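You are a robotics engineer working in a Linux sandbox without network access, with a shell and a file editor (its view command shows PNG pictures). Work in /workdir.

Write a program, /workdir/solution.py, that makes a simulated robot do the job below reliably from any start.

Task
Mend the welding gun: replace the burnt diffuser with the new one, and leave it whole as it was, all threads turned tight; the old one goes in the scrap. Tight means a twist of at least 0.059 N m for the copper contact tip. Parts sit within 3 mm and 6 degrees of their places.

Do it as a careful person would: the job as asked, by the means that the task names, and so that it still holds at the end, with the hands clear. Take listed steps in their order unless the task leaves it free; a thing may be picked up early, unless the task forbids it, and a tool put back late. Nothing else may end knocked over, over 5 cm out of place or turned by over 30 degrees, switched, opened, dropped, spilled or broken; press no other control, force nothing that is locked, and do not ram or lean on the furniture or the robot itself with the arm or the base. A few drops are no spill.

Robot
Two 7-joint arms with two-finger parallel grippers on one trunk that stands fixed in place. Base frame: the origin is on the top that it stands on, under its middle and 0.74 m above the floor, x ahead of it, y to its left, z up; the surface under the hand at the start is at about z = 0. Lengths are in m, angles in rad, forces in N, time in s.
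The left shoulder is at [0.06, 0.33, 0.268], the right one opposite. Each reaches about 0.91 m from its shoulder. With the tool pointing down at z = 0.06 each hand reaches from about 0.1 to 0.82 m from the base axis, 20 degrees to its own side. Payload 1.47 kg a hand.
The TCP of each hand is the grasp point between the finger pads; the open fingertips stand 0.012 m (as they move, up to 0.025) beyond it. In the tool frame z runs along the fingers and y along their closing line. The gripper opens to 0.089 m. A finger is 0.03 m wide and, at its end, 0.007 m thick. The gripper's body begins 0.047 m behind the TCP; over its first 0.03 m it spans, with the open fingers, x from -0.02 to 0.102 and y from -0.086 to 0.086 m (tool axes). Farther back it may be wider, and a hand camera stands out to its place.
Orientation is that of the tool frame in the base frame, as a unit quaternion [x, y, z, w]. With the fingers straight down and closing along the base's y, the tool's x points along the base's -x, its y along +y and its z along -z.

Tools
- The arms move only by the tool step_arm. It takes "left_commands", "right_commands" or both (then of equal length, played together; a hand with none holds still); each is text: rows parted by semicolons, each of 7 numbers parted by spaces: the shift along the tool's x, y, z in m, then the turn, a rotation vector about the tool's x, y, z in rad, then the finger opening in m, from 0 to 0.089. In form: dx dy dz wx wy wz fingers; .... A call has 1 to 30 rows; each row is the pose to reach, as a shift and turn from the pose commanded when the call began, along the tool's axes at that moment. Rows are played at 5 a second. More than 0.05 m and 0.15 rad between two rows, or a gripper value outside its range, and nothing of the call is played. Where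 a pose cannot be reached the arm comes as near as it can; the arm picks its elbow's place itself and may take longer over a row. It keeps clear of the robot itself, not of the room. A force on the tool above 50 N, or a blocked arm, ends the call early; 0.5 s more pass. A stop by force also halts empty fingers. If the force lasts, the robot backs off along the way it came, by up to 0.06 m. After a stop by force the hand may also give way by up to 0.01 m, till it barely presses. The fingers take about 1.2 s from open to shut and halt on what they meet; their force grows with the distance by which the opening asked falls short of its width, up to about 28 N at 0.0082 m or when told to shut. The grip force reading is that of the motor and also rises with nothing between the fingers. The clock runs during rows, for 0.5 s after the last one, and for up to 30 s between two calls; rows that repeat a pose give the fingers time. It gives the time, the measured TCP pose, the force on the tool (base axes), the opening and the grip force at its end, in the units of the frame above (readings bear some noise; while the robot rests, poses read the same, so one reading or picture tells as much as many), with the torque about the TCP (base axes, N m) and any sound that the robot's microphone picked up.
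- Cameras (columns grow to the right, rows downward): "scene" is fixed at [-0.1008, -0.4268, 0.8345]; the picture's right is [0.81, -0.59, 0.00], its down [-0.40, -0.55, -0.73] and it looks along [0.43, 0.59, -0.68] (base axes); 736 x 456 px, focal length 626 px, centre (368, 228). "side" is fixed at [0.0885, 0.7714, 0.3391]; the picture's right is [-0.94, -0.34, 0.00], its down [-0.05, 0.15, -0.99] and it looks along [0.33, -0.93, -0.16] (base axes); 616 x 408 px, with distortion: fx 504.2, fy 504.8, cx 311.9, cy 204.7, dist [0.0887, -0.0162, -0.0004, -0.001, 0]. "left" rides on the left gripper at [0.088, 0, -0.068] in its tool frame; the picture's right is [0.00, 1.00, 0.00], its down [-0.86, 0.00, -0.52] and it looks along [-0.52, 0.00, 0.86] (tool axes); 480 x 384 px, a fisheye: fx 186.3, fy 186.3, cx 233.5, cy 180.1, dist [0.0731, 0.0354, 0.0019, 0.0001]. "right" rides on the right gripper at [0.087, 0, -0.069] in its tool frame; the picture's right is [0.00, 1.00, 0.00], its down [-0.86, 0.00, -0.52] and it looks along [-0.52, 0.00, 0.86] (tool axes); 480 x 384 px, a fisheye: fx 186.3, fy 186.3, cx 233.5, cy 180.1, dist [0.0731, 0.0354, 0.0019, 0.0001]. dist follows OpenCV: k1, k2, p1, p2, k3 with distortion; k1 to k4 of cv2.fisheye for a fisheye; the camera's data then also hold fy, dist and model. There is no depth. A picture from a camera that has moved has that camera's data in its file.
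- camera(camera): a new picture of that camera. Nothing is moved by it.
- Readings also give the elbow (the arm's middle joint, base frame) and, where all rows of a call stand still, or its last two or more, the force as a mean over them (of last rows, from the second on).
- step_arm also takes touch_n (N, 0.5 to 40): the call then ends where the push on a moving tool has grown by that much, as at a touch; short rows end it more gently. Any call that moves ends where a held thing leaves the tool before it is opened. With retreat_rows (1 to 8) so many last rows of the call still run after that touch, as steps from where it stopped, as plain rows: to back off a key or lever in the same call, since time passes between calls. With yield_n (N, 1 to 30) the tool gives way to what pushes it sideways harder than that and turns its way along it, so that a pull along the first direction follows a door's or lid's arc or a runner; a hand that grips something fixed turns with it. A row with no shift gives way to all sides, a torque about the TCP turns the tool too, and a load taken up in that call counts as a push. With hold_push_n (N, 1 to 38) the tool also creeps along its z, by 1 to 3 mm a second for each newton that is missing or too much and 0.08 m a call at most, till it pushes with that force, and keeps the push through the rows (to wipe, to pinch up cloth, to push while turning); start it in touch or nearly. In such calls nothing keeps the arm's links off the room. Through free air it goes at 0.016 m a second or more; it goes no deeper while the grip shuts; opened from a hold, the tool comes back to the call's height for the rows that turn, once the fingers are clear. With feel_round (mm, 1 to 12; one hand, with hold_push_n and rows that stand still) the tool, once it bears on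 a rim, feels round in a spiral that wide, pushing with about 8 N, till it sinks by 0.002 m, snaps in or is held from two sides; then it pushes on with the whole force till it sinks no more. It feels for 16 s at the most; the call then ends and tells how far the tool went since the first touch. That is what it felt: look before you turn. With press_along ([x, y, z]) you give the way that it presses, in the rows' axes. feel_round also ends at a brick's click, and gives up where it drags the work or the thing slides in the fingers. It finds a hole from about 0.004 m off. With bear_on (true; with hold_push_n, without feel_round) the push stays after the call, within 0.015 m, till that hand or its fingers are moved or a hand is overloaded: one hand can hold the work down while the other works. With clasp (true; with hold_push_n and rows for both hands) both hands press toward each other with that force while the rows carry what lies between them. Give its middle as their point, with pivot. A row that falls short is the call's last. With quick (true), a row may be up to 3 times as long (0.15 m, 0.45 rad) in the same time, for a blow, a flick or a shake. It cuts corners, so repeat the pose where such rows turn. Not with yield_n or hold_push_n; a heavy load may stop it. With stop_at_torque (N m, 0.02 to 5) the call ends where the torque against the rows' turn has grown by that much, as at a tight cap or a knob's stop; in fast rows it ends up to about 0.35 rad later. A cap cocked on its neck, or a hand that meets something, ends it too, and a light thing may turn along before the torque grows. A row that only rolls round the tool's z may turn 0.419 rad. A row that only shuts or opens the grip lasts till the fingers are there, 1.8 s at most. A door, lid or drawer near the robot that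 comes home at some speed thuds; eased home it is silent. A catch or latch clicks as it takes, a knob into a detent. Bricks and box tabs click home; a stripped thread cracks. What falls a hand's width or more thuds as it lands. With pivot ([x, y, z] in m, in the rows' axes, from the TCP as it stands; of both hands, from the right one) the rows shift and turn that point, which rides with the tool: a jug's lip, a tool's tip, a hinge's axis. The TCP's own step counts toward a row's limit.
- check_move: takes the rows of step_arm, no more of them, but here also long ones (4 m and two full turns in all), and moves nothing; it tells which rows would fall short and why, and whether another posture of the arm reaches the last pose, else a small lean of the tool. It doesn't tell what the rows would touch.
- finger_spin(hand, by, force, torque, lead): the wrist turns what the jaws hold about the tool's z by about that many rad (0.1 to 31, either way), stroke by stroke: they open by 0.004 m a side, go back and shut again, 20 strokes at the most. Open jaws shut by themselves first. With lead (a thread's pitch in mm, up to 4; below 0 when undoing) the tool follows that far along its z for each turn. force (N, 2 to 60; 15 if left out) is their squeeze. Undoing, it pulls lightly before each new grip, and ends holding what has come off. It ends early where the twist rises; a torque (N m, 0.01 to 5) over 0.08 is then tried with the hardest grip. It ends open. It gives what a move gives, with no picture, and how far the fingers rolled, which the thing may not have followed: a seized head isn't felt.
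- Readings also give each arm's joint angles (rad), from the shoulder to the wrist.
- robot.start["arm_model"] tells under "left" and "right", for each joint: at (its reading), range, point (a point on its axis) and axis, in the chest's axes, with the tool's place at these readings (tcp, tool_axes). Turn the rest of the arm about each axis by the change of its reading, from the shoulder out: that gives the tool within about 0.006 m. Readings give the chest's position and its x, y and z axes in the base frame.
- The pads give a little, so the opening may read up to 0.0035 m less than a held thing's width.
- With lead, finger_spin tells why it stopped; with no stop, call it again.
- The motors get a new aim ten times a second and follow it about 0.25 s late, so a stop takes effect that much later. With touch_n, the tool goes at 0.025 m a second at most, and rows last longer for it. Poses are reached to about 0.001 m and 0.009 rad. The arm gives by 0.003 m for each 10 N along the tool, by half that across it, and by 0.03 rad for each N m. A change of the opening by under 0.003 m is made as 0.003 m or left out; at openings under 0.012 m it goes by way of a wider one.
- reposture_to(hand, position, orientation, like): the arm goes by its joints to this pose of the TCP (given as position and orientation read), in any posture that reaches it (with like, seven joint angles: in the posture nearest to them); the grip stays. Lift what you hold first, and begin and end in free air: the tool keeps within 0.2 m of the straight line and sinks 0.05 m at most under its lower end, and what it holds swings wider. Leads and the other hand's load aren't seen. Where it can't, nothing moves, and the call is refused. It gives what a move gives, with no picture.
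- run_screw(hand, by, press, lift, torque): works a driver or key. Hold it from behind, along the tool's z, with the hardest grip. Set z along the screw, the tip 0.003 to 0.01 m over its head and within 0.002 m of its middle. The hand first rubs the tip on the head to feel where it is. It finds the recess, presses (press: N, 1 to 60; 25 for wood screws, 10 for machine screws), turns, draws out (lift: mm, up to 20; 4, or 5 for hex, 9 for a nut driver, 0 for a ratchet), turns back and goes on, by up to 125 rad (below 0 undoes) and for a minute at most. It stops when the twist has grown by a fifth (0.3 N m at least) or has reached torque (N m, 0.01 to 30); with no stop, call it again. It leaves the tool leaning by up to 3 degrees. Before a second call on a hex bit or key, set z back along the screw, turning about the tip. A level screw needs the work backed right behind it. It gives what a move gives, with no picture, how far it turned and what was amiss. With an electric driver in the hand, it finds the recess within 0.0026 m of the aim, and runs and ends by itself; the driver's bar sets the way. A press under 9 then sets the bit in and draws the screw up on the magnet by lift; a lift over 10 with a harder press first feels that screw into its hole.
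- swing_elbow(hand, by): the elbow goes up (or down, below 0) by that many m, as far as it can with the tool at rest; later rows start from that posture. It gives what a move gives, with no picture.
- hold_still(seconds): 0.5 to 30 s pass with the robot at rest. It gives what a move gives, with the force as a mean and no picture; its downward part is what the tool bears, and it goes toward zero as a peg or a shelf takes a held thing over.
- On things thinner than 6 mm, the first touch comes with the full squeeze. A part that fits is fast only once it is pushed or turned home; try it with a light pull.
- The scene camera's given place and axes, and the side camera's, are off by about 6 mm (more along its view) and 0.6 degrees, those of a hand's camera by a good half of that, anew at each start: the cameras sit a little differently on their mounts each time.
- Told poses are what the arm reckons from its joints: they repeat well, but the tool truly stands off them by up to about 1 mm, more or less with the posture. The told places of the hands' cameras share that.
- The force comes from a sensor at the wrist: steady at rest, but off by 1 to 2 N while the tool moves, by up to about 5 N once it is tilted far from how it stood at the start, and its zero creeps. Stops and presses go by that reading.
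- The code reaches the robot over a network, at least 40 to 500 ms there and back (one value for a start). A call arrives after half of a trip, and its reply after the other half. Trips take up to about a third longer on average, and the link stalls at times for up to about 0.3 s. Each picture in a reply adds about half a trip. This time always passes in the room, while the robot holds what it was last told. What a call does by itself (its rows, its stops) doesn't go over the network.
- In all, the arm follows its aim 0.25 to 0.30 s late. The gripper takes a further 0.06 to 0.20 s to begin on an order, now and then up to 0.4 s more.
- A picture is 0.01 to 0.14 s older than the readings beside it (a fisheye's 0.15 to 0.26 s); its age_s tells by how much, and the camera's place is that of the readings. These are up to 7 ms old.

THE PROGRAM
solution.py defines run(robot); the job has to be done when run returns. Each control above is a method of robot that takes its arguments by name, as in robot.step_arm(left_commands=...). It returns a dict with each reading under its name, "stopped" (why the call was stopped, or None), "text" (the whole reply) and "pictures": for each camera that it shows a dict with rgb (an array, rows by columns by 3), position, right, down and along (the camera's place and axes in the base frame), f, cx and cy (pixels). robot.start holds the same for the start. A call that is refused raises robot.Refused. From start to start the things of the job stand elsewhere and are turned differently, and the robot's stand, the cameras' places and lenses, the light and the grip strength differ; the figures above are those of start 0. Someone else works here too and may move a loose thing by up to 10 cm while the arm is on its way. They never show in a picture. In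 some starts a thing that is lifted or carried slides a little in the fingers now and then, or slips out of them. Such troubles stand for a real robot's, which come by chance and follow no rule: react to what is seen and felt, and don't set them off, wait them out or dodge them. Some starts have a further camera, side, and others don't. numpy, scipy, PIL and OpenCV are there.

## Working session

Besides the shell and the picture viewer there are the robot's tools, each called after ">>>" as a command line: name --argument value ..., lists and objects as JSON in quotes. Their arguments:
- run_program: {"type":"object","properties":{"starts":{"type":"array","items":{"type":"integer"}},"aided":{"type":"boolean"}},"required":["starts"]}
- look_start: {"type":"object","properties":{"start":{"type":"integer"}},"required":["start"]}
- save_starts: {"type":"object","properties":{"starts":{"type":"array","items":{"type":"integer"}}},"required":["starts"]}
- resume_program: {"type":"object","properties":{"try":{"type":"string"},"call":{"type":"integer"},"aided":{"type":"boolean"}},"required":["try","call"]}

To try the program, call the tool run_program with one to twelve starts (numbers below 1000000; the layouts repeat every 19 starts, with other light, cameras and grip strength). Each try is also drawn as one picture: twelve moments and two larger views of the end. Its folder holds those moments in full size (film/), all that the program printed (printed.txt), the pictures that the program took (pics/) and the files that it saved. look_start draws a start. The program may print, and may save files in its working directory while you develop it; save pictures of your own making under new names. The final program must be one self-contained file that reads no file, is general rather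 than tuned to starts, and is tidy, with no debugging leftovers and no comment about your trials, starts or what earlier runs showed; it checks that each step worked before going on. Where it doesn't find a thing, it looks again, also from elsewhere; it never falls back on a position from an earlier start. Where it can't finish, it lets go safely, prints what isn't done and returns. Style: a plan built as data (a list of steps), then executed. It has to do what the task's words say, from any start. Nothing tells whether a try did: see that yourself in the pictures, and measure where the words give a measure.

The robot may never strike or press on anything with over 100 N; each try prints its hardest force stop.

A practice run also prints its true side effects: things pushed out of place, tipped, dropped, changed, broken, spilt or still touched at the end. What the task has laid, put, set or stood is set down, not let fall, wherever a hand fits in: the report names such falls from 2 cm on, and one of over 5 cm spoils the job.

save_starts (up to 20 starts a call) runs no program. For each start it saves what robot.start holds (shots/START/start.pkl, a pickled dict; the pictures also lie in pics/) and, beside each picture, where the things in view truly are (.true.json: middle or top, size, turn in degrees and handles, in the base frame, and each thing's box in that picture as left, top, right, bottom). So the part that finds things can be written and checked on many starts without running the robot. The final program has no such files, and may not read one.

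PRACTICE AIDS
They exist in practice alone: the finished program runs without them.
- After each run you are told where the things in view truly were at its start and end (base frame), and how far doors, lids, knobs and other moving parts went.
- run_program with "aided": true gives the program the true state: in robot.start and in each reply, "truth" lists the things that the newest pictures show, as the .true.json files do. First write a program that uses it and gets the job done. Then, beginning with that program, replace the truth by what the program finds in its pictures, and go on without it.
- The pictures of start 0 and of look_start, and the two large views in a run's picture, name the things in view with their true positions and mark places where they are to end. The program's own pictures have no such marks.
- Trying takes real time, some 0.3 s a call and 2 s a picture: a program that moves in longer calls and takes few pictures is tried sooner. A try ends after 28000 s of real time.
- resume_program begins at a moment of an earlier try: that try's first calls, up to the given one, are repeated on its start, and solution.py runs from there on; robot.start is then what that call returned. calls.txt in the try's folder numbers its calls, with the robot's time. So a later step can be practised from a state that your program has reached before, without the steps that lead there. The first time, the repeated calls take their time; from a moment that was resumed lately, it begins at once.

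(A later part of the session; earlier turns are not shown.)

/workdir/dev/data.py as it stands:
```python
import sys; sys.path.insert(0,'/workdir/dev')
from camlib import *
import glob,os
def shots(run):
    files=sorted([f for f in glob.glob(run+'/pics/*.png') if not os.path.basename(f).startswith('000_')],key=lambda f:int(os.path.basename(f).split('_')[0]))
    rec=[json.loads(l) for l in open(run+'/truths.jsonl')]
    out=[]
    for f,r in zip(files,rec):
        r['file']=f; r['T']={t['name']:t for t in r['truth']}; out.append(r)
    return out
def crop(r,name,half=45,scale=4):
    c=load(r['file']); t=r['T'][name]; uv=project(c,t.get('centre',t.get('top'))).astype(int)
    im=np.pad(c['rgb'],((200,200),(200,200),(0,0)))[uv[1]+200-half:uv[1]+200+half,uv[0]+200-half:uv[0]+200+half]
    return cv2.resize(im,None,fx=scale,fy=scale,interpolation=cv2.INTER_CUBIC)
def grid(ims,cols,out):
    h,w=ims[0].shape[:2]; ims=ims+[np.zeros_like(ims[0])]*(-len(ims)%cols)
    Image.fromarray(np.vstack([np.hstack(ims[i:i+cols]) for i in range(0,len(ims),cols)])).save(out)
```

```bash
cd /workdir; cat src/4_job.py src/5_plan.py
```

```text
# ---------------------------------------------------------------------------------------------- the job

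class Job:
    """The actions that the plan is made of. One hand works at a time; the other waits at the side."""

    def __init__(self, robot):
        self.hands = {side: Hand(robot, side) for side in ("left", "right")}
        self.hand = self.hands["right"]
        self.bench = Bench()
        self.places = self.bench.places
        self.first_views = None
        self.vain_tours = 0
        self.leads = []                 # places already looked at for a part that is missing

    # Choosing a hand and a pose

    def use(self, hand):
        for other in self.hands.values():
            if other is not hand:
                other.park()
        self.hand = hand
        return hand

    def hands_for(self, *points):
        """The hands, the one that is best placed for all these points first."""
        def awkwardness(hand):
            distances = apart(points, hand.base)
            return max(distances.max(), 0.55) + max(0.2 - distances.min(), 0) - 0.02 * (hand is self.hand)
        return sorted(self.hands.values(), key=awkwardness)

    def best_pose(self, hand, poses, without=None, least_room=ROOM):
        """The roomiest and easiest of these poses that the hand reaches, or None."""
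        obstacles = self.bench.obstacles(without)
        costed = [pose._replace(cost=hand.cost(pose, obstacles, least_room)) for pose in poses]
        ranked = sorted((pose for pose in costed if pose.cost < np.inf), key=lambda pose: pose.cost)
        if ranked:
            self.use(hand).rise_clear()
        pose = next(filter(hand.reaches, ranked[:60]), None)
        log('   pose', hand.side, len(ranked), pose and pose[:5], pose and room_for_hand(obstacles, pose))  #DEV
        return pose

    def gun_yaw(self):
        """A yaw that meets the tip on its flats and leaves the wrist half a turn to go anticlockwise."""
        flats = self.bench.gun.heading + np.pi / 2
        return flats + np.round((self.hand.bearing(self.hand.gun) + np.pi / 2 - flats) / (np.pi / 3)) * np.pi / 3

    # Looking and feeling

    def tour(self):
        """Views of the whole bench from the vantage points, which are shifted after each tour that was in vain."""
        detour = np.array([DETOURS[self.vain_tours % len(DETOURS)], 0, 0])
        self.vain_tours += 1
        views = []
        for side, position, yaw in VANTAGES:
            hand = self.use(self.hands[side])
            hand.opening = 0 if hand.load else WIDE
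            hand.travel(position + detour, yaw)
            views.append(hand.look())
        return views

    def survey(self):
        views = self.tour()
        self.bench.gun = agreed(map(find_gun, views), "gun")
        self.bench.note(views)
        self.first_views, self.vain_tours = views, 0

    def calibrate(self, side):
        """Look at the nozzle's mouth from all round to learn how the camera sits, then feel where the nozzle is."""
        hand, gun = self.use(self.hands[side]), self.bench.gun.middle
        hand.opening = WIDE
        views, mouths = [], []
        for turn, z in CALIBRATION_VIEWS:
            pose = Pose(at_height(gun, z), hand.bearing(gun) + np.pi + hand.mirror * turn)
            hand.rise_clear()
            if hand.reaches(pose):
                hand.travel(pose.position, pose.yaw)
                view = hand.look()
                mouth = find_bore(view, at_height(gun, NOZZLE.top), NOZZLE.bore, 0.025)
                if mouth is not None:
                    views.append(view)
                    mouths.append(mouth)
        if len(views) < 4:
            raise Trouble("the nozzle's mouth showed in too few views")
        mount, axis, misfit = fit_mount(views, mouths)
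        log('   calib', side, len(views), mount, axis, misfit)  #DEV
        if misfit > 1.0:
            raise Trouble("the views of the nozzle's mouth disagree")
        hand.gun = axis
        self.feel_axis()
        hand.feeler += self.feel_top(NOZZLE) - NOZZLE.top
        hand.mount = mount._replace(shift=hand.gun - axis)
        self.bench.gun = self.bench.gun._replace(middle=hand.gun)
        for view, (taken_by, _, _) in zip(self.first_views, VANTAGES):
            if taken_by == side:
                view.remount(hand.mount)
        self.bench.note(self.first_views)

    def feel_axis(self):
        """Grip the nozzle from two sides by turns; each grip draws the hand toward its axis."""
        hand, z = self.hand, NOZZLE.seat + NOZZLE.grip + 0.005
        hand.opening = NOZZLE.opening
        hand.travel(at_height(hand.gun, z + 0.05), self.gun_yaw())
        hand.descend(z)
        for turn in (0, np.pi / 2, 0, np.pi / 2):
            hand.move(at_height(hand.gun, z), self.gun_yaw() + turn, settle=1)
            if not hand.shut_on(NOZZLE):
                raise Trouble("the fingers missed the nozzle")
            closing = direction(hand.yaw + np.pi / 2)
            log('   axis', (hand.position - hand.gun) @ closing, hand.force)  #DEV
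            hand.gun = hand.gun + (hand.position - hand.gun) @ closing * closing
            hand.fingers(NOZZLE.opening)

    def feel_top(self, part):
        """Touch the top of the gun with shut fingers, where this part's top should be, and tell its height."""
        hand = self.hand
        hand.rise_clear()
        hand.fingers(0)
        clearance = 0.012 if self.places[part].state is State.HOME else 0.04
        hand.travel(at_height(hand.gun, part.top + FINGERTIP + clearance), self.gun_yaw())
        hand.touch_down(part.top + FINGERTIP - 0.005)
        log('   top', part.name, hand.position[2] - hand.feeler)  #DEV
        return hand.position[2] - hand.feeler

    def look_closely(self, point):
        """Two near views of a point on the bench, from different sides and with little in the way."""
        obstacles = self.bench.obstacles()
        tall = cKDTree(obstacles[obstacles[:, 2] > 0.03])
        poses = []
        for yaw, z, out in product(YAWS[::2], (0.11, 0.16, 0.22), (0, CAMERA[0])):
            position = at_height(point + out * direction(yaw), z)
            clear = tall.query(np.linspace(point, position + tool_axes(yaw) @ CAMERA, 20)[5:])[0].min()
            poses.append(Pose(position, yaw, cost=20 * (z + out / 2) - 200 * min(clear, 0.03)))
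        views = []
        for hand in self.hands_for(point):
            while len(views) < 2 and (pose := self.best_pose(hand, poses)):
                hand.opening = WIDE
                hand.travel(pose.position, pose.yaw)
                views.append(hand.look())
                poses = [other for other in poses if abs(wrap(other.yaw - pose.yaw)) > 1.5]
        return views

    def identify(self, part, point):
        """How clearly a close look shows the part near a point, and its place."""
        views = self.look_closely(point)
        if not views:
            return 0, None
        reach = 0.015 + part.length / 3
        if part.bore:
            feet = [find_standing(view, part, self.bench.ground(point), reach) for view in views]
            if all(foot is not None and apart(foot, feet[0]) < 0.004 for foot in feet):
                return 1, Place(State.STANDING, self.bench.ground(np.mean(feet, 0)))
        around = level_grid(point, reach, 0.002)
        fits = [fit_outline(views, part, self.bench.ground(around), lying=True)]
        if not part.bore:
            fits.append(fit_outline(views, part, self.bench.ground(around, part.stud), lying=False))
        return max(fits, key=lambda fit: fit[0])

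    def search(self, part):
        """Look over the whole bench for a part, then closely at the likeliest places."""
        views = self.tour()
        with suppress(Trouble):
            self.bench.note(views)
        points = views[0].overhead(0.012)[0]
        obstacles = np.vstack([self.bench.obstacles()] + [rod(at_height(hand.base, 0), UP, radius, 0.2)
                                                          for hand in self.hands.values() for radius in (0.05, 0.06)])
        obstacles = obstacles[(obstacles[:, 2] > 0.03) | (part is NEW)]
        likeness = sum((view.shows(points, obstacles) + 0.15)
                       * (white_spots(view) if part is NEW else changed_spots(view, first, part))
                       for view, first in zip(views, self.first_views))
        for lead in self.leads:
            likeness[apart(points, lead) < 0.03] *= 0.6
        dump('likeness', likeness)  #DEV
        best_score, best_place = FAINT_OUTLINE, None
        for point in peaks(points, likeness, max(0.15, 0.4 * likeness.max()), 4, spacing=25):
            log('   candidate', point, likeness[tuple(np.round((point - points[0, 0])[:2] / CELL).astype(int))])  #DEV
            self.leads.append(point)
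            score, place = self.identify(part, point)
            if score > best_score:
                best_score, best_place = score, place
            if best_score > CLEAR_OUTLINE:
                self.vain_tours = 0
                break
        if best_place is None:
            raise Trouble(f"the {part.name} is not to be seen")
        scrapped = part is BURNT and self.bench.in_tray(part.middle(best_place))
        self.places[part] = best_place._replace(state=State.SCRAPPED) if scrapped else best_place

    def still_stands(self, part, tolerance):
        """Look at a standing part, note where it is and tell whether that is where it was thought to be."""
        place = self.places[part]
        foot = find_standing(self.hand.look(), part, place.foot, 0.03 if part.bore else 0.01)
        log('   stands', part.name, place.foot, foot)  #DEV
        self.places[part] = Place(State.LOST) if foot is None else place._replace(foot=foot)
        return foot is not None and apart(foot, place.foot) < tolerance

    def seen_again(self, finder, spot, name):
        """The tray or the rest as seen now from above. If it is not where it was, the whole bench is looked at anew."""
        hand = self.hand
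        poses = [Pose(at_height(spot.middle, z), yaw, 0.0, hand.width, 10 * z) for yaw in YAWS for z in (0.19, SAFE_Z)]
        for _ in range(2):
            pose = self.best_pose(hand, poses)
            if not pose:
                break
            hand.travel(pose.position, pose.yaw)
            found = finder(hand.look())
            log('   again', spot, found)  #DEV
            if found and apart(found.middle, spot.middle) < 0.025:
                return found
            poses = [other for other in poses if abs(wrap(other.yaw - pose.yaw)) > 1]
        self.bench.note(self.tour())
        raise Trouble(f"the {name} is not where it was")

    # Taking a part

    def choose_grasp(self, part):
        """The hand and the pose with which to take a loose part, if possible in a way that leaves it upright."""
        place = self.places[part]
        goal = self.bench.tray if part is BURNT else self.bench.gun
        ways = [(standing_grasps if place.state is State.STANDING else righting_grasps, ROOM), (any_grasps, LEAST_ROOM)]
        for (grasps, room), hand in product(ways[part is BURNT:], self.hands_for(place.foot, goal.middle)):
            if pose := self.best_pose(hand, grasps(part, place), part, room):
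                return hand, pose
        self.places[part] = Place(State.LOST)
        raise Trouble(f"neither hand can get at the {part.name}")

    def pick(self, part):
        """Take a loose part. If it is not where it was, only note that."""
        place = self.places[part]
        hand, pose = self.choose_grasp(part)
        hand.opening = pose.opening
        hand.travel(pose.position + 0.055 * UP, pose.yaw, pose.lean)
        if place.state is State.STANDING:
            for height, tolerance in ((0.055, 0.006), (0, 0.004)):
                if not height:
                    hand.descend(pose.position[2])
                if not self.still_stands(part, tolerance):
                    return
                hand.move(at_height(pose.position + self.places[part].foot - place.foot, hand.aim[2]))
        self.places[part] = Place(State.LOST)
        if place.state is State.LYING:
            hand.descend(pose.position[2])
        if not hand.shut_on(part, anyhow=pose.load.heading is not None):
            raise Trouble(f"the fingers missed the {part.name}")
        self.lift(pose.load, hand.aim[2] + 0.03)

    def lift(self, load, z):
        self.hand.load, self.leads = load, []
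        self.places[load.part] = Place(State.HELD)
        self.hand.to_height(z, step=0.01)

    def grip_on_gun(self, part, foot):
        """Shut the fingers on a part whose foot is at this height on the gun; returns the force felt before that."""
        hand = self.hand
        hand.rise_clear()
        hand.opening = part.opening
        hand.travel(at_height(hand.gun, foot + part.grip + 0.05), self.gun_yaw())
        hand.descend(foot + part.grip)
        rest_force = hand.force
        if not hand.shut_on(part):
            self.places[part] = Place(State.LOST)
            raise Trouble(f"the {part.name} is not on the gun")
        return rest_force

    def take_off(self, part):
        """Take a part off the gun, with a hand that also reaches the place where it goes."""
        goal = {TIP: self.bench.rest, BURNT: self.bench.tray}.get(part, self.bench.gun)
        self.use(self.hands_for(self.bench.gun.middle, goal.middle)[0])
        foot = part.seat
        if part is not TIP and self.places[part].state is State.ON_GUN:
            foot = max(self.feel_top(part) - part.length, foot)
        rest_force = self.grip_on_gun(part, foot)
        self.places[part] = Place(State.ON_GUN)
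        if part is NOZZLE:
            self.wiggle_off(rest_force)
        elif part is TIP:
            self.unscrew(rest_force)
        self.lift(Load(part, part.grip * UP), (TIP.top if part is NOZZLE else NEW.top) + part.grip + 0.017)

    def wiggle_off(self, rest_force):
        """Draw the nozzle from its seat, twisting it to and fro, which halves the pull that it takes."""
        hand = self.hand
        start = hand.position[2]
        for stroke in range(40):
            pull = -hand.strain(0.0007, rest_force, 0.1 if stroke % 8 < 4 else -0.1)
            if hand.position[2] > start + 0.011 and pull < 5:
                hand.move(at_height(hand.gun, hand.position[2] + 0.003), loaded=True)
                return
        raise Trouble("the nozzle does not come off")

    def unscrew(self, rest_force):
        """Undo the gripped tip by half turns, till a light pull finds it free."""
        hand, z = self.hand, TIP.seat + TIP.grip
        for stroke in range(16):
            hand.roll(-np.pi)
            z = min(z + 0.0005, TIP.seat + TIP.grip + 0.005)
            if stroke >= 6:
                hand.move(at_height(hand.gun, z + 0.003), settle=1, loaded=True)
                if hand.force[2] - rest_force[2] > -3:
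                    log('   strokes', stroke + 1)  #DEV
                    return
                hand.move(at_height(hand.gun, z), loaded=True)
            hand.fingers(TIP.opening)
            hand.roll(np.pi)
            hand.move(at_height(hand.gun, z), self.gun_yaw())
            rest_force = hand.force
            if not hand.shut_on(TIP):
                break
        raise Trouble("the contact tip does not come out")

    # Putting a part down

    def leave(self, part, foot):
        """Let go of a part that has been set down, draw back and see that it stands."""
        hand, upright = self.hand, self.hand.load.heading is None
        hand.let_go()
        self.places[part] = Place(State.STANDING, foot) if upright else Place(State.LOST)
        hand.to_height(hand.aim[2] + 0.055, step=0.015)
        if upright:
            self.still_stands(part, 0.01)

    def set_down(self, part, pose):
        hand = self.hand
        hand.travel(pose.position + (part.slack + 0.004) * UP, pose.yaw, pose.lean)
        if not hand.touch_down(pose.position[2] - 0.014):
            raise Trouble(f"the {part.name} found no ground")
        self.leave(part, pose.position + tool_axes(pose.yaw, pose.lean) @ hand.load.foot)

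    def put_aside(self, part):
        """Put the held part down in a free spot; if it will lie, then so that there is room to right it."""
        hand, obstacles = self.hand, self.bench.obstacles()

        def can_be_righted(spot, pose):
            place = part.lying(spot + part.width / 2 * UP, pose.yaw + hand.load.heading)
            return any(hand.cost(grasp, obstacles, 0.012) < np.inf for grasp in righting_grasps(part, place))

        for spot in self.bench.free_spots(hand)[:20]:
            poses = [pose for pose in hand.carrying(spot, YAWS) if hand.load.heading is None or can_be_righted(spot, pose)]
            if pose := self.best_pose(hand, poses):
                return self.set_down(part, pose)
        raise Trouble(f"there is no room for the {part.name}")

    def scrap(self, part):
        hand = self.hand
        tray = self.bench.tray = self.seen_again(find_tray, self.bench.tray, "scrap tray")
        poses = [pose._replace(cost=20 * abs(shift)) for shift in (0, 0.025, -0.025)
                 for pose in hand.carrying(tray.middle + shift * direction(tray.heading) + TRAY_FLOOR * UP, YAWS)]
        pose = self.best_pose(hand, poses)
        if not pose:
            raise Trouble("the hand cannot get into the scrap tray")
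        self.set_down(part, pose)
        if self.places[part].state is State.STANDING and self.bench.in_tray(self.places[part].foot):
            self.places[part] = self.places[part]._replace(state=State.SCRAPPED)

    def put_in_rest(self, part):
        """Sink the tip's stud into one of the holes of its rest."""
        hand = self.hand
        rest = self.bench.rest = self.seen_again(find_rest, self.bench.rest, "tip rest")
        top = at_height(rest.middle, REST_SIZE[2])
        poses = [pose for end in (-1, 1) for pose in hand.carrying(
            top + end * HOLE_SPACING / 2 * direction(rest.heading) - part.stud * UP, HEX_YAWS)]
        pose = self.best_pose(hand, poses, least_room=LEAST_ROOM)
        if not pose:
            raise Trouble("the hand cannot get at the tip rest")
        to_foot = tool_axes(pose.yaw, pose.lean) @ hand.load.foot
        hand.travel(pose.position + 0.06 * UP, pose.yaw, pose.lean)
        hole = find_bore(hand.look(), at_height(pose.position + to_foot, top[2]), HOLE_RADIUS, 0.014)
        if hole is None:
            raise Trouble("the hole of the tip rest is not to be seen")
        hand.sink(hole - to_foot, (top - hole) / 2, entered=0.005, depth=0.012)
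        self.leave(part, hole - part.stud * UP)

    # Putting a part on the gun

    def put_on(self, part):
        """Fit the held part, then feel whether it is there with its top where it belongs."""
        hand = self.hand
        {NEW: self.slip_on, TIP: self.screw_in, NOZZLE: self.wiggle_on}[part]()
        hand.let_go()
        self.places[part] = Place(State.ON_GUN)
        excess = self.feel_top(part) - part.top
        if part is not TIP and 0.0005 < excess < NOZZLE_SEAT + 0.003:
            self.press_home(part)
            excess = self.feel_top(part) - part.top
        if abs(excess) > 0.0015:
            raise Trouble(f"the {part.name} is not home")
        if part is NEW:     # the bare post is just as tall
            self.grip_on_gun(part, part.seat)
            hand.let_go()
        self.places[part] = Place(State.HOME)

    def onto_post(self, part, yaw, entered, depth):
        hand = self.hand
        goal = at_height(hand.gun, NEW.top + part.grip)
        hand.travel(goal + (part.slack + 0.004) * UP, yaw)
        hand.sink(goal, 0.0035 * direction(yaw + np.pi / 2), entered, depth)

    def slip_on(self):
        self.onto_post(NEW, self.gun_yaw(), entered=0.008, depth=NEW.length + 0.004)

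    def screw_in(self):
        """Set the tip's stud into the thread, and turn it by half turns till it is tight."""
        hand, home, start = self.hand, TIP.seat + TIP.grip, self.gun_yaw() + np.pi
        self.onto_post(TIP, start, entered=0.003, depth=TIP.stud)
        self.places[TIP] = Place(State.ON_GUN)
        hand.let_go()
        for stroke in range(16):
            hand.move(at_height(hand.gun, home + max(0.004 - 0.0005 * stroke, 0)), start)
            rest_twist = hand.twist
            if not hand.shut_on(TIP):
                break
            hand.roll(np.pi, step=0.2, stop_at_torque=0.06)
            if hand.stopped:
                for _ in range(6):
                    hand.roll(0.02)
                    log('   tight', stroke, (start - hand.yaw) / np.pi, hand.twist - rest_twist)  #DEV
                    if hand.twist - rest_twist > TIGHT:
                        return
            hand.fingers(TIP.opening)
            hand.roll(hand.yaw - start)
        raise Trouble("the contact tip does not come tight")

    def wiggle_on(self):
        """Lower the nozzle over tip and diffuser, and work it onto its seat as far as the grip bears."""
        hand, home = self.hand, NOZZLE.seat + NOZZLE.grip
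        hand.travel(at_height(hand.gun, SAFE_Z), self.gun_yaw())
        rest_force = hand.force
        hand.touch_down(home, step=0.003)
        if hand.position[2] > home + NOZZLE_SEAT + 0.006:
            log('   feel', 0)  #DEV
            hand.feel_in()
        for stroke in range(40):
            push = hand.strain(-0.0007, rest_force, 0.1 if stroke % 8 < 4 else -0.1)
            if push > 16 or hand.stopped or "snap" in hand.heard:
                break

    def press_home(self, part):
        """Press on the part that the shut fingers are touching."""
        hand = self.hand
        rest_force = hand.force
        for _ in range(30):
            push = hand.strain(-0.001, rest_force)
            if push > 38 or hand.stopped or hand.position[2] - hand.feeler < part.top + 0.0004:
                break
        hand.to_height(hand.position[2] + 0.01, loaded=True)

    # The plan's actions

    def bring(self, part, goal):
        """Do whatever the part's present state calls for, till it is in the state wanted."""
        for _ in range(16):
            state = self.places[part].state
            log('bring', part.name, state.name, self.places[part].foot, 't', self.hand.reply['t'])  #DEV
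            if state is goal:
                return
            if state is State.LOST:
                self.search(part)
            elif state in (State.HOME, State.ON_GUN):
                self.take_off(part)
            elif state is not State.HELD:
                self.pick(part)
            else:
                self.put(part, goal)
        raise Trouble(f"the {part.name} does not stay put")

    def put(self, part, goal):
        """Put the held part where it goes. Unless it is held squarely and surely, it is put down to be taken again."""
        load = self.use(next(hand for hand in self.hands.values() if hand.load)).load
        if load.heading is not None and goal is not State.SCRAPPED or load.doubts > 1:
            self.put_aside(part)
        elif goal is State.SCRAPPED:
            self.scrap(part)
        elif goal is State.HOME and not (load.lean or load.doubts):
            self.put_on(part)
        elif part is TIP:
            self.put_in_rest(part)
        else:
            self.put_aside(part)

    def withdraw(self):
        for hand in self.hands.values():
            hand.rise_clear()
            hand.opening = 0 if hand.load else WIDE
            hand.park()

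    def recover(self):
        """After a trouble: note a part that has been lost, and free empty fingers of whatever they touch."""
        for hand in self.hands.values():
            if hand.dropped():
                over_gun = apart(hand.position, hand.gun) < 0.04
                self.places[hand.load.part] = Place(State.ON_GUN if over_gun else State.LOST)
                hand.load = None
            if hand.load:
                hand.load = hand.load._replace(doubts=hand.load.doubts + 1)
            elif hand.opening == 0:
                hand.let_go()

    def give_up(self):
        """Put down whatever is held, and draw the hands clear."""
        for hand in self.hands.values():
            if hand.load:
                self.put(hand.load.part, State.STANDING)
        self.withdraw()


# ---------------------------------------------------------------------------------------------- the plan

class Step(NamedTuple):
    words: str
    action: Callable
    arguments: tuple = ()


PLAN = [
    Step("find the gun, the scrap tray and the tip rest", Job.survey),
    Step("measure the gun's axis with the left hand", Job.calibrate, ("left",)),
    Step("measure the gun's axis with the right hand", Job.calibrate, ("right",)),
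    Step("find the new diffuser", Job.bring, (NEW, State.STANDING)),
    Step("pull the gas nozzle off and stand it aside", Job.bring, (NOZZLE, State.STANDING)),
    Step("unscrew the contact tip and stand it in its rest", Job.bring, (TIP, State.STANDING)),
    Step("lift the burnt diffuser off and put it in the scrap", Job.bring, (BURNT, State.SCRAPPED)),
    Step("slip the new diffuser on", Job.bring, (NEW, State.HOME)),
    Step("screw the contact tip in tight", Job.bring, (TIP, State.HOME)),
    Step("push the gas nozzle home", Job.bring, (NOZZLE, State.HOME)),
    Step("draw the hands clear", Job.withdraw),
]
GIVE_UP = Step("put things down safely", Job.give_up)
ATTEMPTS = 8


def carry_out(job, step, failures):
    """Try a step till it works; tell whether it did."""
    for attempt in range(ATTEMPTS):
        try:
            if attempt or step is GIVE_UP:
                job.recover()
            log('STEP', step.words)  #DEV
            step.action(job, *step.arguments)
            return True
        except failures as trouble:
            log('TROUBLE', trouble)  #DEV
            print(f"While trying to {step.words}: {trouble}.")
    return False


def run(robot):
    job, failures = Job(robot), (Trouble, robot.Refused)
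    begin(job, robot)  #DEV
    for number, step in enumerate(PLAN):
        if not carry_out(job, step, failures):
            carry_out(job, GIVE_UP, failures)
            print("Not done: " + "; ".join(left.words for left in PLAN[number:]) + ".")
            return
    print("The gun is mended.")
```

```bash
cd /workdir; cat dev/build.sh dev/x4.py dev/sub.py dev/sumry.py dev/vt2.py; ls dev; ls
```

```text
#!/bin/bash
# build.sh final | dev [extra.py]
cd /workdir
if [ "$1" = final ]; then cat src/*.py | grep -v '#DEV' > solution.py; else cat dev/d_log.py src/*.py $2 > solution.py; fi
python3 -m py_compile solution.py && wc -l solution.py
import random
_send=Hand.send; SAB={}
def send(self,rows,position,axes,loaded,**options):
    if not SAB:
        SAB['r']=random.Random(int(abs(self.position[0])*1e6)+SEED); r=SAB['r']
        SAB['due']={p:r.randint(0,n) for p,n in r.sample([(NOZZLE,4),(NOZZLE,4),(TIP,5),(TIP,5),(NEW,2),(BURNT,3)],NDROP)}
    p=self.load and self.load.part
    if p in SAB['due'] and not loaded and not options and len(rows)>=3 and np.linalg.norm(position-self.aim)>.02:
        SAB['due'][p]-=1
        if SAB['due'][p]<0:
            del SAB['due'][p]; k=SAB['r'].randint(0,len(rows)-1); log('SABOTAGE',p.name,self.aim,position,k,len(rows))
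            rows=[list(r) for r in rows]+[list(rows[-1]) for _ in range(5)]
            for r in rows[k:k+3]: r[6]=self.width+.012
            rows=rows[:30]
    _send(self,rows,position,axes,loaded,**options)
Hand.send=send
SEED=0; NDROP=3
def sub(f,a,b):
    f='/workdir/src/'+f; s=open(f).read(); assert s.count(a)==1,(f,a,s.count(a)); open(f,'w').write(s.replace(a,b))
import sys,glob,re
for r in sorted(glob.glob(f'/workdir/runs/{sys.argv[1]}_*'),key=lambda s:int(s.split('start')[-1])):
    L=open(r+'/log.txt').read().split('\n'); o=[r.split('start')[-1]+f"(L{int(r.split('start')[-1])%19})"]; step=''
    for l in L:
        w=l.split()
        if not w: continue
        if w[0]=='calib' and (w[2]!='6' or float(w[-1])>.5): o.append(f'cal{w[2]}/{float(w[-1]):.2f}')
        if w[0]=='candidate': o.append('c')
        if w[0]=='SABOTAGE': o.append('!!')
        if w[0]=='outline' and len(sys.argv)>2 and o[-1][0] in 'co': o.append('o'+w[-1][1:])
        if w[0]=='bring' and ('HELD' in l): o.append('|'+w[2][:3] if w[1]!='burnt' else '|old')
        if w[0]=='bring' and ('LOST' in l or 'LYING' in l): o.append(w[3])
        if w[0]=='pose' and w[3]=='None': o.append('NOPOSE'+w[2])
        elif w[0]=='pose':
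            lean=float(re.findall(r'-?\d+\.?\d*(?:e-?\d+)?',l.split('])')[1].replace('float64',''))[1])
            if lean: o.append(f'L{lean*57.3:.0f}')
        if w[0]=='feel': o.append('f'+w[1].replace('0.00',''))
        if w[0]=='sunk': v=[float(x) for x in re.findall(r'-?\d*\.\d*(?:e-?\d+)?',l)]; o.append(f's{(v[0]**2+v[1]**2)**.5*1e3:.1f}/{v[3]*1e3:.0f}')
        if w[0]=='tight': o.append(f'T{(int(w[1])+float(w[2]))/2:.2f}/{float(w[3]):.2f}')
        if w[0]=='top': o.append(f'{float(w[-1])*1e3:.1f}')
        if w[0]=='strokes' and w[1]!='9': o.append('st'+w[1])
        if w[0]=='TROUBLE': o.append('['+l[8:].replace('slipped out of the fingers','slip').replace('the ','')+']')
        for s in ('crack',):
            if s in w: o.append(s)
    print(*o)
import sys; sys.path.insert(0,'/workdir/dev')
from data import *
def log(*a): pass
def dump(*a): pass
for f in sorted(glob.glob('/workdir/src/*.py')): exec(open(f).read())
np.set_printoptions(precision=4,suppress=True,linewidth=160)
def view(s): return View(load(s['file']),Mount(*np.reshape(s['mount'],(-1,3))),None if s['tint'] is None else np.array(s['tint'],np.float32))
def C(t): return np.array(t.get('centre',t.get('top')))
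def draw(v,part,mid,axis,half=40,size=220,col=(0,255,0),at=None):
    im=v.picture['rgb']; uv=v.pixels(mid if at is None else at).astype(int); k=size/2/half
    im=cv2.resize(np.pad(im,((300,300),(300,300),(0,0)))[uv[1]+300-half:uv[1]+300+half,uv[0]+300-half:uv[0]+300+half],(size,size),interpolation=cv2.INTER_CUBIC)
    if part is None: return im
    s=mid-v.origin
    for q in v.pixels(mid+outline(part,axis,s/np.linalg.norm(s),0,0).reshape(-1,3)[::2]):
        x,y=((q-uv+half+.5)*k).astype(int); cv2.circle(im,(int(x),int(y)),1,col,-1)
    return im
a2.py
a28.py
aided1.py
b28.py
build.sh
c28.py
cache_58.pkl
cache_59.pkl
cache_60.pkl
cache_61.pkl
cache_62.pkl
cache_63.pkl
cache_64.pkl
cache_65.pkl
cache_66.pkl
cache_67.pkl
cache_68.pkl
cache_69.pkl
camlib.py
d28.py
d_log.py
data.py
e1.py
e10.py
e11.py
e12.py
e13.py
e14.py
e15.py
e2.py
e28.py
e3.py
e4.py
e5.py
e6.py
e7.py
e8.py
e9.py
f28.py
g28.py
geo.py
h28.py
i28.py
lib0.py
mk.py
mont.py
p1.py
p2.py
p3.py
p4.py
p5.py
p6.py
p_find.py
p_hand.py
p_log.py
p_outline.py
p_parts.py
p_view.py
probe.py
slides.py
src_v1
sub.py
sumry.py
t1.py
t2.py
vt.py
vt2.py
x1.py
x2.py
x3.py
x4.py
__pycache__
dev
pics
runs
shots
solution.py
src
start0
view
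```

```bash
cd /workdir; cat dev/d_log.py; ls runs | tail -8; python3 dev/sumry.py 037 o | cut -c1-1500; grep -n -A60 SABOTAGE runs/037_*start78/log.txt | cut -c1-260 | head -120
```

```text
import json, pickle, time
LOG=open('log.txt','w'); JOB=[]; DROPS={}
def log(*a):
    import numpy
    with numpy.printoptions(precision=4,suppress=True,linewidth=200): print(*a,file=LOG,flush=True)
def record(h,r):
    with open('truths.jsonl','a') as f: f.write(json.dumps(dict(cam=h.side,tag=__import__('sys')._getframe(2).f_code.co_name,truth=r.get('truth',[]),tcp=h.position.tolist(),R=h.axes.tolist(),w=h.width,mount=[m.tolist() for m in h.mount],tint=None if h.tint is None else h.tint.tolist(),t=h.reply['t']))+'\n')
    for t in r.get('truth',[]):
        p=t.get('centre',t.get('top')); old=TRUE.get(t['name'])
        if old is None or max(abs(a-b) for a,b in zip(p,old))>.0007: log('         TRUE',t['name'],p,t.get('tilt'),t.get('yaw'))
        TRUE[t['name']]=p
TRUE={}
def dump(n,a):
    import numpy; k=len(DUMPS); DUMPS.append(0); numpy.save(f'{n}{k}.npy',a.astype('float16'))
DUMPS=[]
def begin(job,robot): JOB.append(job)
def sabotage(h): pass
033_start75
034_start75
035_start75
036_start1
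037_start76
037_start77
037_start78
037_start79
76(L0) 169.0 169.7 LOST c |noz [gas nozzle slip] 180.2 |noz st8 |tip s0.1/2 |old |dif !! [new diffuser slip] LOST c |dif s0.4/1 134.2 |tip f0 s0.8/2 T3.81/0.02 T3.81/0.01 T3.81/0.01 T3.82/0.01 T3.82/0.03 T3.82/0.02 T4.48/0.27 166.0 !! |noz f0 171.5 170.5
77(L1) 169.1 169.4 LOST c |noz !! [gas nozzle slip] LOST c o.64 LYING NOPOSE0 NOPOSE0 NOPOSE0 NOPOSE0 [neither hand can get at gas nozzle] LOST c o.55 c o.49 c o.59 c o.22 LYING NOPOSE0 NOPOSE0 NOPOSE0 NOPOSE0 [neither hand can get at gas nozzle] LOST c NOPOSE30 c o.61 c o.49 c o.5 LYING NOPOSE2 NOPOSE2 NOPOSE862 NOPOSE838 [neither hand can get at gas nozzle] LOST c o.54 c o.56 c o.32 c o.09 LYING NOPOSE0 NOPOSE0 L54 [left hand met something on its way down] LOST c o.36 c o.54 c NOPOSE66 NOPOSE63 c o.52 [gas nozzle is not to be seen] LOST c o.5 c o.15 c o.12 c o.42 [gas nozzle is not to be seen] LOST c o.53 c o.54 c o.56 c o.47 LYING NOPOSE0 NOPOSE0 L54 [left hand met something on its way down]
78(L2) 169.4 169.6 LOST c |noz !! [gas nozzle slip] LOST c st8 |tip s0.7/-0 |old !! [burnt diffuser slip] LOST c o.99 o.0 |dif !! [new diffuser slip] LOST c [left hand did not get where it was sent] LOST [left hand did not get where it was sent] LOST c [left hand did not get where it was sent] LOST [left hand did not get where it was sent] LOST c o.99 LYING NOPOSE4 NOPOSE4 NOPOSE1056 NOPOSE1008 [neither hand can get at new diffuser] LOST c o.99 LYING NOPOSE4 NOPOSE4 NOPOSE1056 NOPOSE1008 [neither hand can get at new diffuser] LOST c NOPOSE66 NOPOSE63 c NOPOSE66 NOPOSE63 c o.49 c o.99 LYING NOPOSE4 NOPOSE4 NOPOSE1056 NOPOSE1008 [neither hand can get at new diffuser]
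79(L3) 169.4 169.3 LOST c |noz !! [gas nozzle slip] LOST c o.61 LYING NOPOSE0 NOPOSE0 |noz LOST c o.88 LYING L55 |noz L-35 st8 |tip s0.1/-1 |old !! [burnt diffuser slip] 134.0 [burnt diffuser is not on gun] LOST c o.81 o.77 LYING |old LOST c o.0 o.99 !! [new diffuser slip] LOST c |dif s0.4/0 134.3 |tip s0.9/1 T4.11/0.28 166.1 |noz 171.3 170.2
97:SABOTAGE gas nozzle [0.1497 0.0202 0.27  ] [0.15  0.02  0.101] 3 5
98-    left 274.1 [0.1501 0.0197 0.1004] 0.0 [-0.6  0.  -0.3] thud 
99-TROUBLE the gas nozzle slipped out of the fingers
100-STEP pull the gas nozzle off and stand it aside
101-bring gas nozzle LOST None t 275.5
102-   reposture [0.956, -1.025, -0.663, 2.175, -0.574, 1.833, -1.415]
103-         TRUE gas nozzle [0.157, 0.004, 0.036] 0 -87.0
104-         TRUE burnt diffuser [0.275, 0.0, 0.124] 0 -90.0
105-   reposture [-0.337, -0.888, 0.77, 2.297, 0.572, 1.573, 0.206]
106-   reposture [0.864, -0.967, -0.639, 2.183, -0.529, 1.785, -1.478]
107-   agreed scrap tray [([0.313, 0.162], 90), ([0.318, 0.162], 90), ([0.313, 0.168], 88), ([0.32, 0.167], 90)]
108-   agreed tip rest [([0.38, -0.15], -90), ([0.38, -0.149], -90), ([0.378, -0.15], 90), ([0.38, -0.152], 90)]
109-   agreed leaflet [([0.487, -0.023], -103), ([0.477, -0.062], -102), ([0.469, -0.089], -102)]
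110-   candidate [ 0.158 -0.004  0.012] 0.94942682441324
111-   reposture [-0.307, -0.944, 0.62, 2.403, 0.494, 1.578, 0.094]
112-   pose left 54 (array([ 0.158, -0.004,  0.11 ]), np.float64(2.6179938779914944), 0.0, 0.089, np.float64(-5.773820061220085)) 0.037977153638144974
113-   pose left 24 (array([ 0.158, -0.004,  0.11 ]), np.float64(1.0471975511965976), 0.0, 0.089, np.float64(-5.7214601836602546)) 0.039629491658822506
114-      bore 0.0074 [ 0.158 -0.004  0.072] 1.88
115-      bore 0.0074 [ 0.158 -0.004  0.072] 0.85
116-bring gas nozzle STANDING [0.1576 0.0044 0.    ] t 332.9
117-STEP unscrew the contact tip and stand it in its rest
118-bring contact tip HOME None t 332.9
119-   reposture [0.812, -0.939, -0.63, 2.189, -0.501, 1.758, -1.518]
120-   width contact tip 0.0141
121-   width contact tip 0.0141
122-   width contact tip 0.0141
123-   width contact tip 0.0141
124-   width contact tip 0.0141
125-   width contact tip 0.0141
126-   width contact tip 0.0141
127-   width contact tip 0.0141
128-   strokes 8
129-bring contact tip HELD None t 415.5
130-   reposture [-0.131, -0.522, 0.937, 2.183, 0.428, 1.312, -1.473]
131-   pose right 42 (array([ 0.38, -0.15,  0.19]), np.float64(5.235987755982989), 0.0, 0.0141, np.float64(-0.09992774571503556)) 0.10601434266055507
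132-         TRUE copper contact tip [0.38, -0.15, 0.175] 0 -90.0
133-         TRUE welding wire carton [0.64, -0.46, 0.03] 0 -94.0
134-   again Spot(middle=array([ 0.38, -0.15,  0.  ]), heading=np.float64(-1.5707963267948966)) Spot(middle=array([ 0.38, -0.15,  0.  ]), heading=np.float64(1.5707963267948966))
135-   pose right 12 (array([ 0.38 , -0.126,  0.045]), np.float64(5.235987755982989), 0.0, 0.031100000000000003, np.float64(-0.49999999999999967)) 0.004999999999999997
136-         TRUE copper contact tip [0.38, -0.126, 0.09] 0 -90.0
137-      bore 0.004 [ 0.38  -0.126  0.018] 2.31
138-    right 433.2 [ 0.3805 -0.138   0.0529] 0.0141 [0.  0.1 0.5] None stopped in row 18 (right hand): the force on the tool changed by as mu
139-    right 437.0 [ 0.3796 -0.1249  0.0451] 0.0141 [-0.1 -0.1  0.5] None stopped in row 8 (right hand): the force on the tool changed by as muc
140-   sunk [-0.0004  0.0006 -0.0078] -0.00010000000000000286
141-         TRUE copper contact tip [0.38, -0.125, 0.03] 0 -90.0
142-      outline contact tip False [ 0.3802 -0.1247  0.03  ] [0. 0. 1.] 0.97
143-   stands contact tip [ 0.38   -0.1255  0.01  ] [ 0.3802 -0.1247  0.01  ]
144-bring contact tip STANDING [ 0.3802 -0.1247  0.01  ] t 440.6
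145-STEP lift the burnt diffuser off and put it in the scrap
146-bring burnt diffuser HOME None t 440.6
147-   width burnt diffuser 0.0189
148-bring burnt diffuser HELD None t 455.4
149-   reposture [0.237, -0.36, 0.663, 2.199, 0.232, 1.239, 1.841]
150-   pose right 44 (array([0.318, 0.162, 0.19 ]), np.float64(2.6179938779914944), 0.0, 0.0189, np.float64(-0.06232160964575939)) 0.12140679617310116
151:SABOTAGE burnt diffuser [0.318 0.162 0.27 ] [0.318 0.162 0.19 ] 2 3
152-    right 463.8 [0.3185 0.1623 0.1899] 0.0 [ 0.2  0.1 -0.4] thud 
153-TROUBLE the burnt diffuser slipped out of the fingers
154-STEP lift the burnt diffuser off and put it in the scrap
155-bring burnt diffuser LOST None t 465.1
156-         TRUE burnt diffuser [0.317, 0.16, 0.014] 0 -60.0
157-   reposture [0.682, -0.869, -0.585, 2.199, -0.433, 1.707, -1.607]
158-   agreed scrap tray [([0.313, 0.161], 90), ([0.319, 0.161], 90), ([0.312, 0.167], 90), ([0.32, 0.167], 90)]
159-   agreed tip rest [([0.316, 0.06], 72), ([0.392, -0.154], -121), ([0.308, -0.035], -40), ([0.321, 0.132], 101)]
160-   agreed leaflet [([0.485, -0.026], -102), ([0.478, -0.062], -103), ([0.47, -0.087], -102)]
161-   candidate [0.318 0.16  0.012] 4.255358615517616
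162-   reposture [-0.398, -0.995, 0.66, 2.391, 0.541, 1.621, 0.035]
163-   pose left 66 (array([0.318, 0.16 , 0.11 ]), np.float64(3.141592653589793), 0.0, 0.089, np.float64(-5.8)) 0.05997654663817448
164-   pose left 36 (array([0.318, 0.16 , 0.11 ]), np.float64(1.5707963267948966), 0.0, 0.089, np.float64(-5.721460183660255)) 0.05999999999999999
165-         TRUE tip dip tin [0.66, 0.4, 0.028] 0 -78.0
166-      outline burnt diffuser True [0.318  0.16   0.0135] [0.03   0.9996 0.    ] 0.99
167-      outline burnt diffuser False [0.3178 0.1595 0.014 ] [0. 0. 1.] 1.0
168-bring burnt diffuser SCRAPPED [0.3178 0.1595 0.004 ] t 513.3
169-STEP slip the new diffuser on
170-bring new diffuser STANDING [0.0909 0.1165 0.    ] t 513.3
171-   pose left 87 (array([0.0909, 0.1165, 0.029 ]), np.float64(1.5707963267948966), 0.0, 0.035, np.float64(-2.0)) 0.047227699764015606
172-      bore 0.0063 [0.0909 0.1165 0.02  ] 1.33
173-   stands new diffuser [0.0909 0.1165 0.    ] [0.0909 0.1168 0.    ]
174-      bore 0.0063 [0.0909 0.1168 0.02  ] 1.41
175-   stands new diffuser [0.0909 0.1168 0.    ] [0.0914 0.117  0.    ]
176-   width new diffuser 0.0189
177-bring new diffuser HELD None t 528.8
178:SABOTAGE new diffuser [0.0911 0.1168 0.059 ] [0.0911 0.1168 0.27  ] 3 7
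179-    left 531.7 [0.0916 0.1167 0.2699] 0.0 [ 0.   0.4 -0.9] thud 
180-TROUBLE the new diffuser slipped out of the fingers
181-STEP slip the new diffuser on
182-bring new diffuser LOST None t 533.2
183-   reposture [0.763, -0.908, -0.614, 2.192, -0.475, 1.74, -1.553]
184-         TRUE new diffuser [0.169, 0.289, 0.009] 90 139.0
185-   reposture [-0.428, -0.962, 0.799, 2.288, 0.63, 1.625, 0.138]
186-   reposture [1.0, -1.049, -0.672, 2.171, -0.595, 1.854, -1.384]
187-   agreed scrap tray [([0.313, 0.161], 90), ([0.318, 0.162], 90), ([0.312, 0.167], 90), ([0.32, 0.168], 88)]
188-   agreed tip rest [([0.306, 0.064], 45), ([0.392, -0.152], -121), ([0.313, -0.032], -54), ([0.245, -0.061], -135)]
189-   agreed leaflet [([0.484, -0.035], -102), ([0.475, -0.058], -102), ([0.478, -0.061], -103), ([0.469, -0.09], -102)]
190-   candidate [0.17  0.288 0.012] 3.9583575457334517
191-   reposture [-0.309, -0.941, 0.621, 2.4, 0.492, 1.581, 0.089]
192-      no reach left Pose(position=array([0.17 , 0.288, 0.11 ]), yaw=np.float64(3.141592653589793), lean=0.0, opening=0.089, cost=np.float64(-5.8), load=None) left hand would fall short: row 2 (row 2: the arm would meet the robot's body; short by 0.105 m an
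193-      no reach left Pose(position=array([0.17 , 0.288, 0.11 ]), yaw=np.float64(2.6179938779914944), lean=0.0, opening=0.089, cost=np.float64(-5.773820061220085), load=None) left hand would fall short: row 2 (row 2: the arm would meet the robot's body; shor
194-      no reach left Pose(position=array([0.17 , 0.288, 0.11 ]), yaw=np.float64(3.6651914291880923), lean=0.0, opening=0.089, cost=np.float64(-5.773820061220085), load=None) left hand would fall short: row 2 (row 2: the arm would meet the robot's body; shor
195-      no reach left Pose(position=array([0.17 , 0.288, 0.11 ]), yaw=np.float64(2.0943951023931953), lean=0.0, opening=0.089, cost=np.float64(-5.74764012244017), load=None) left hand would fall short: row 2 (row 2: the arm would meet the robot's body; short
196-      no reach left Pose(position=array([0.17 , 0.288, 0.11 ]), yaw=np.float64(4.1887902047863905), lean=0.0, opening=0.089, cost=np.float64(-5.74764012244017), load=None) left hand would fall short: row 1, 2 (row 1: the arm would meet the robot's body; sh
197-      no reach left Pose(position=array([0.17 , 0.288, 0.11 ]), yaw=np.float64(1.5707963267948966), lean=0.0, opening=0.089, cost=np.float64(-5.721460183660255), load=None) left hand would fall short: row 1, 2 (row 1: the arm would meet the robot's body; s
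198-      no reach left Pose(position=array([0.17 , 0.288, 0.11 ]), yaw=np.float64(1.0471975511965976), lean=0.0, opening=0.089, cost=np.float64(-5.565619956751558), load=None) left hand would fall short: row 1, 2 (row 1: the arm would meet the robot's body; s
199-      no reach left Pose(position=array([0.17 , 0.288, 0.11 ]), yaw=np.float64(4.71238898038469), lean=0.0, opening=0.089, cost=np.float64(-5.385929042600946), load=None) left hand would fall short: row 1, 2 (row 1: the arm would meet the robot's body; sho
200-      no reach left Pose(position=array([0.17 , 0.288, 0.11 ]), yaw=np.float64(0.5235987755982988), lean=0.0, opening=0.089, cost=np.float64(-5.015841242373344), load=None) left hand would fall short: row 2 (row 2: the arm would meet the robot's body; shor
201-      no reach left Pose(position=array([0.082, 0.288, 0.11 ]), yaw=np.float64(3.141592653589793), lean=0.0, opening=0.089, cost=np.float64(-4.92), load=None) left hand would fall short: row 1, 2 (row 1: the arm would meet the robot's body; short by 0.071 
202-      no reach left Pose(position=array([0.0938, 0.332 , 0.11  ]), yaw=np.float64(2.6179938779914944), lean=0.0, opening=0.089, cost=np.float64(-4.893820061220085), load=None) left hand would fall short: row 1, 2 (row 1: the arm would meet the robot's body
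203-      no reach left Pose(position=array([0.126 , 0.3642, 0.11  ]), yaw=np.float64(2.0943951023931953), lean=0.0, opening=0.089, cost=np.float64(-4.86764012244017), load=None) left hand would fall short: row 1, 2 (row 1: the arm would meet the robot's body;
204-      no reach left Pose(position=array([0.17 , 0.288, 0.11 ]), yaw=np.float64(5.235987755982989), lean=0.0, opening=0.089, cost=np.float64(-4.836150328222732), load=None) left hand would fall short: row 2 (row 2: the arm would meet the robot's body; short
205-      no reach left Pose(position=array([0.17 , 0.288, 0.16 ]), yaw=np.float64(3.141592653589793), lean=0.0, opening=0.089, cost=np.float64(-4.8), load=None) left hand would fall short: row 2 (row 2: the arm would meet the robot's body; short by 0.055 m an
206-      no reach left Pose(position=array([0.17 , 0.288, 0.16 ]), yaw=np.float64(2.6179938779914944), lean=0.0, opening=0.089, cost=np.float64(-4.773820061220085), load=None) left hand would fall short: row 2 (row 2: the arm would meet the robot's body; shor
207-      no reach left Pose(position=array([0.17 , 0.288, 0.16 ]), yaw=np.float64(3.6651914291880923), lean=0.0, opening=0.089, cost=np.float64(-4.773820061220085), load=None) left hand would fall short: row 2 (row 2: the arm would meet the robot's body; shor
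208-      no reach left Pose(position=array([0.0938, 0.244 , 0.11  ]), yaw=np.float64(3.6651914291880923), lean=0.0, opening=0.089, cost=np.float64(-4.773799372614363), load=None) left hand would fall short: row 1, 2 (row 1: the arm would meet the robot's body
209-      no reach left Pose(position=array([0.17 , 0.288, 0.16 ]), yaw=np.float64(2.0943951023931953), lean=0.0, opening=0.089, cost=np.float64(-4.74764012244017), load=None) left hand would fall short: row 2 (row 2: the arm would meet the robot's body; short
210-      no reach left Pose(position=array([0.17 , 0.288, 0.16 ]), yaw=np.float64(4.1887902047863905), lean=0.0, opening=0.089, cost=np.float64(-4.74764012244017), load=None) left hand would fall short: row 1, 2 (row 1: the arm would meet the robot's body; sh
211-      no reach left Pose(position=array([0.17 , 0.288, 0.16 ]), yaw=np.float64(1.5707963267948966), lean=0.0, opening=0.089, cost=np.float64(-4.721460183660255), load=None) left hand would fall short: row 1, 2 (row 1: the arm would meet the robot's body; s
212-      no reach left Pose(position=array([0.17 , 0.288, 0.16 ]), yaw=np.float64(1.0471975511965976), lean=0.0, opening=0.089, cost=np.float64(-4.565619956751558), load=None) left hand would fall short: row 1, 2 (row 1: the arm would meet the robot's body; s
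213-      no reach left Pose(position=array([0.17 , 0.376, 0.11 ]), yaw=np.float64(1.5707963267948966), lean=0.0, opening=0.089, cost=np.float64(-4.474582415301052), load=None) left hand would fall short: row 1, 2 (row 1: the arm would meet the robot's body; s
214-      no reach left Pose(position=array([0.17 , 0.288, 0.11 ]), yaw=np.float64(0.0), lean=0.0, opening=0.089, cost=np.float64(-4.46606252799513), load=None) left hand would fall short: row 2 (row 2: the arm would meet the robot's body; short by 0.146 m and
215-      no reach left Pose(position=array([0.17 , 0.288, 0.16 ]), yaw=np.float64(4.71238898038469), lean=0.0, opening=0.089, cost=np.float64(-4.385929042600946), load=None) left hand would fall short: row 1, 2 (row 1: the arm would meet the robot's body; sho
216-   pose left 63 (array([0.126 , 0.2118, 0.11  ]), np.float64(4.1887902047863905), 0.0, 0.089, np.float64(-4.358860276932356)) 0.1070081782644386
```

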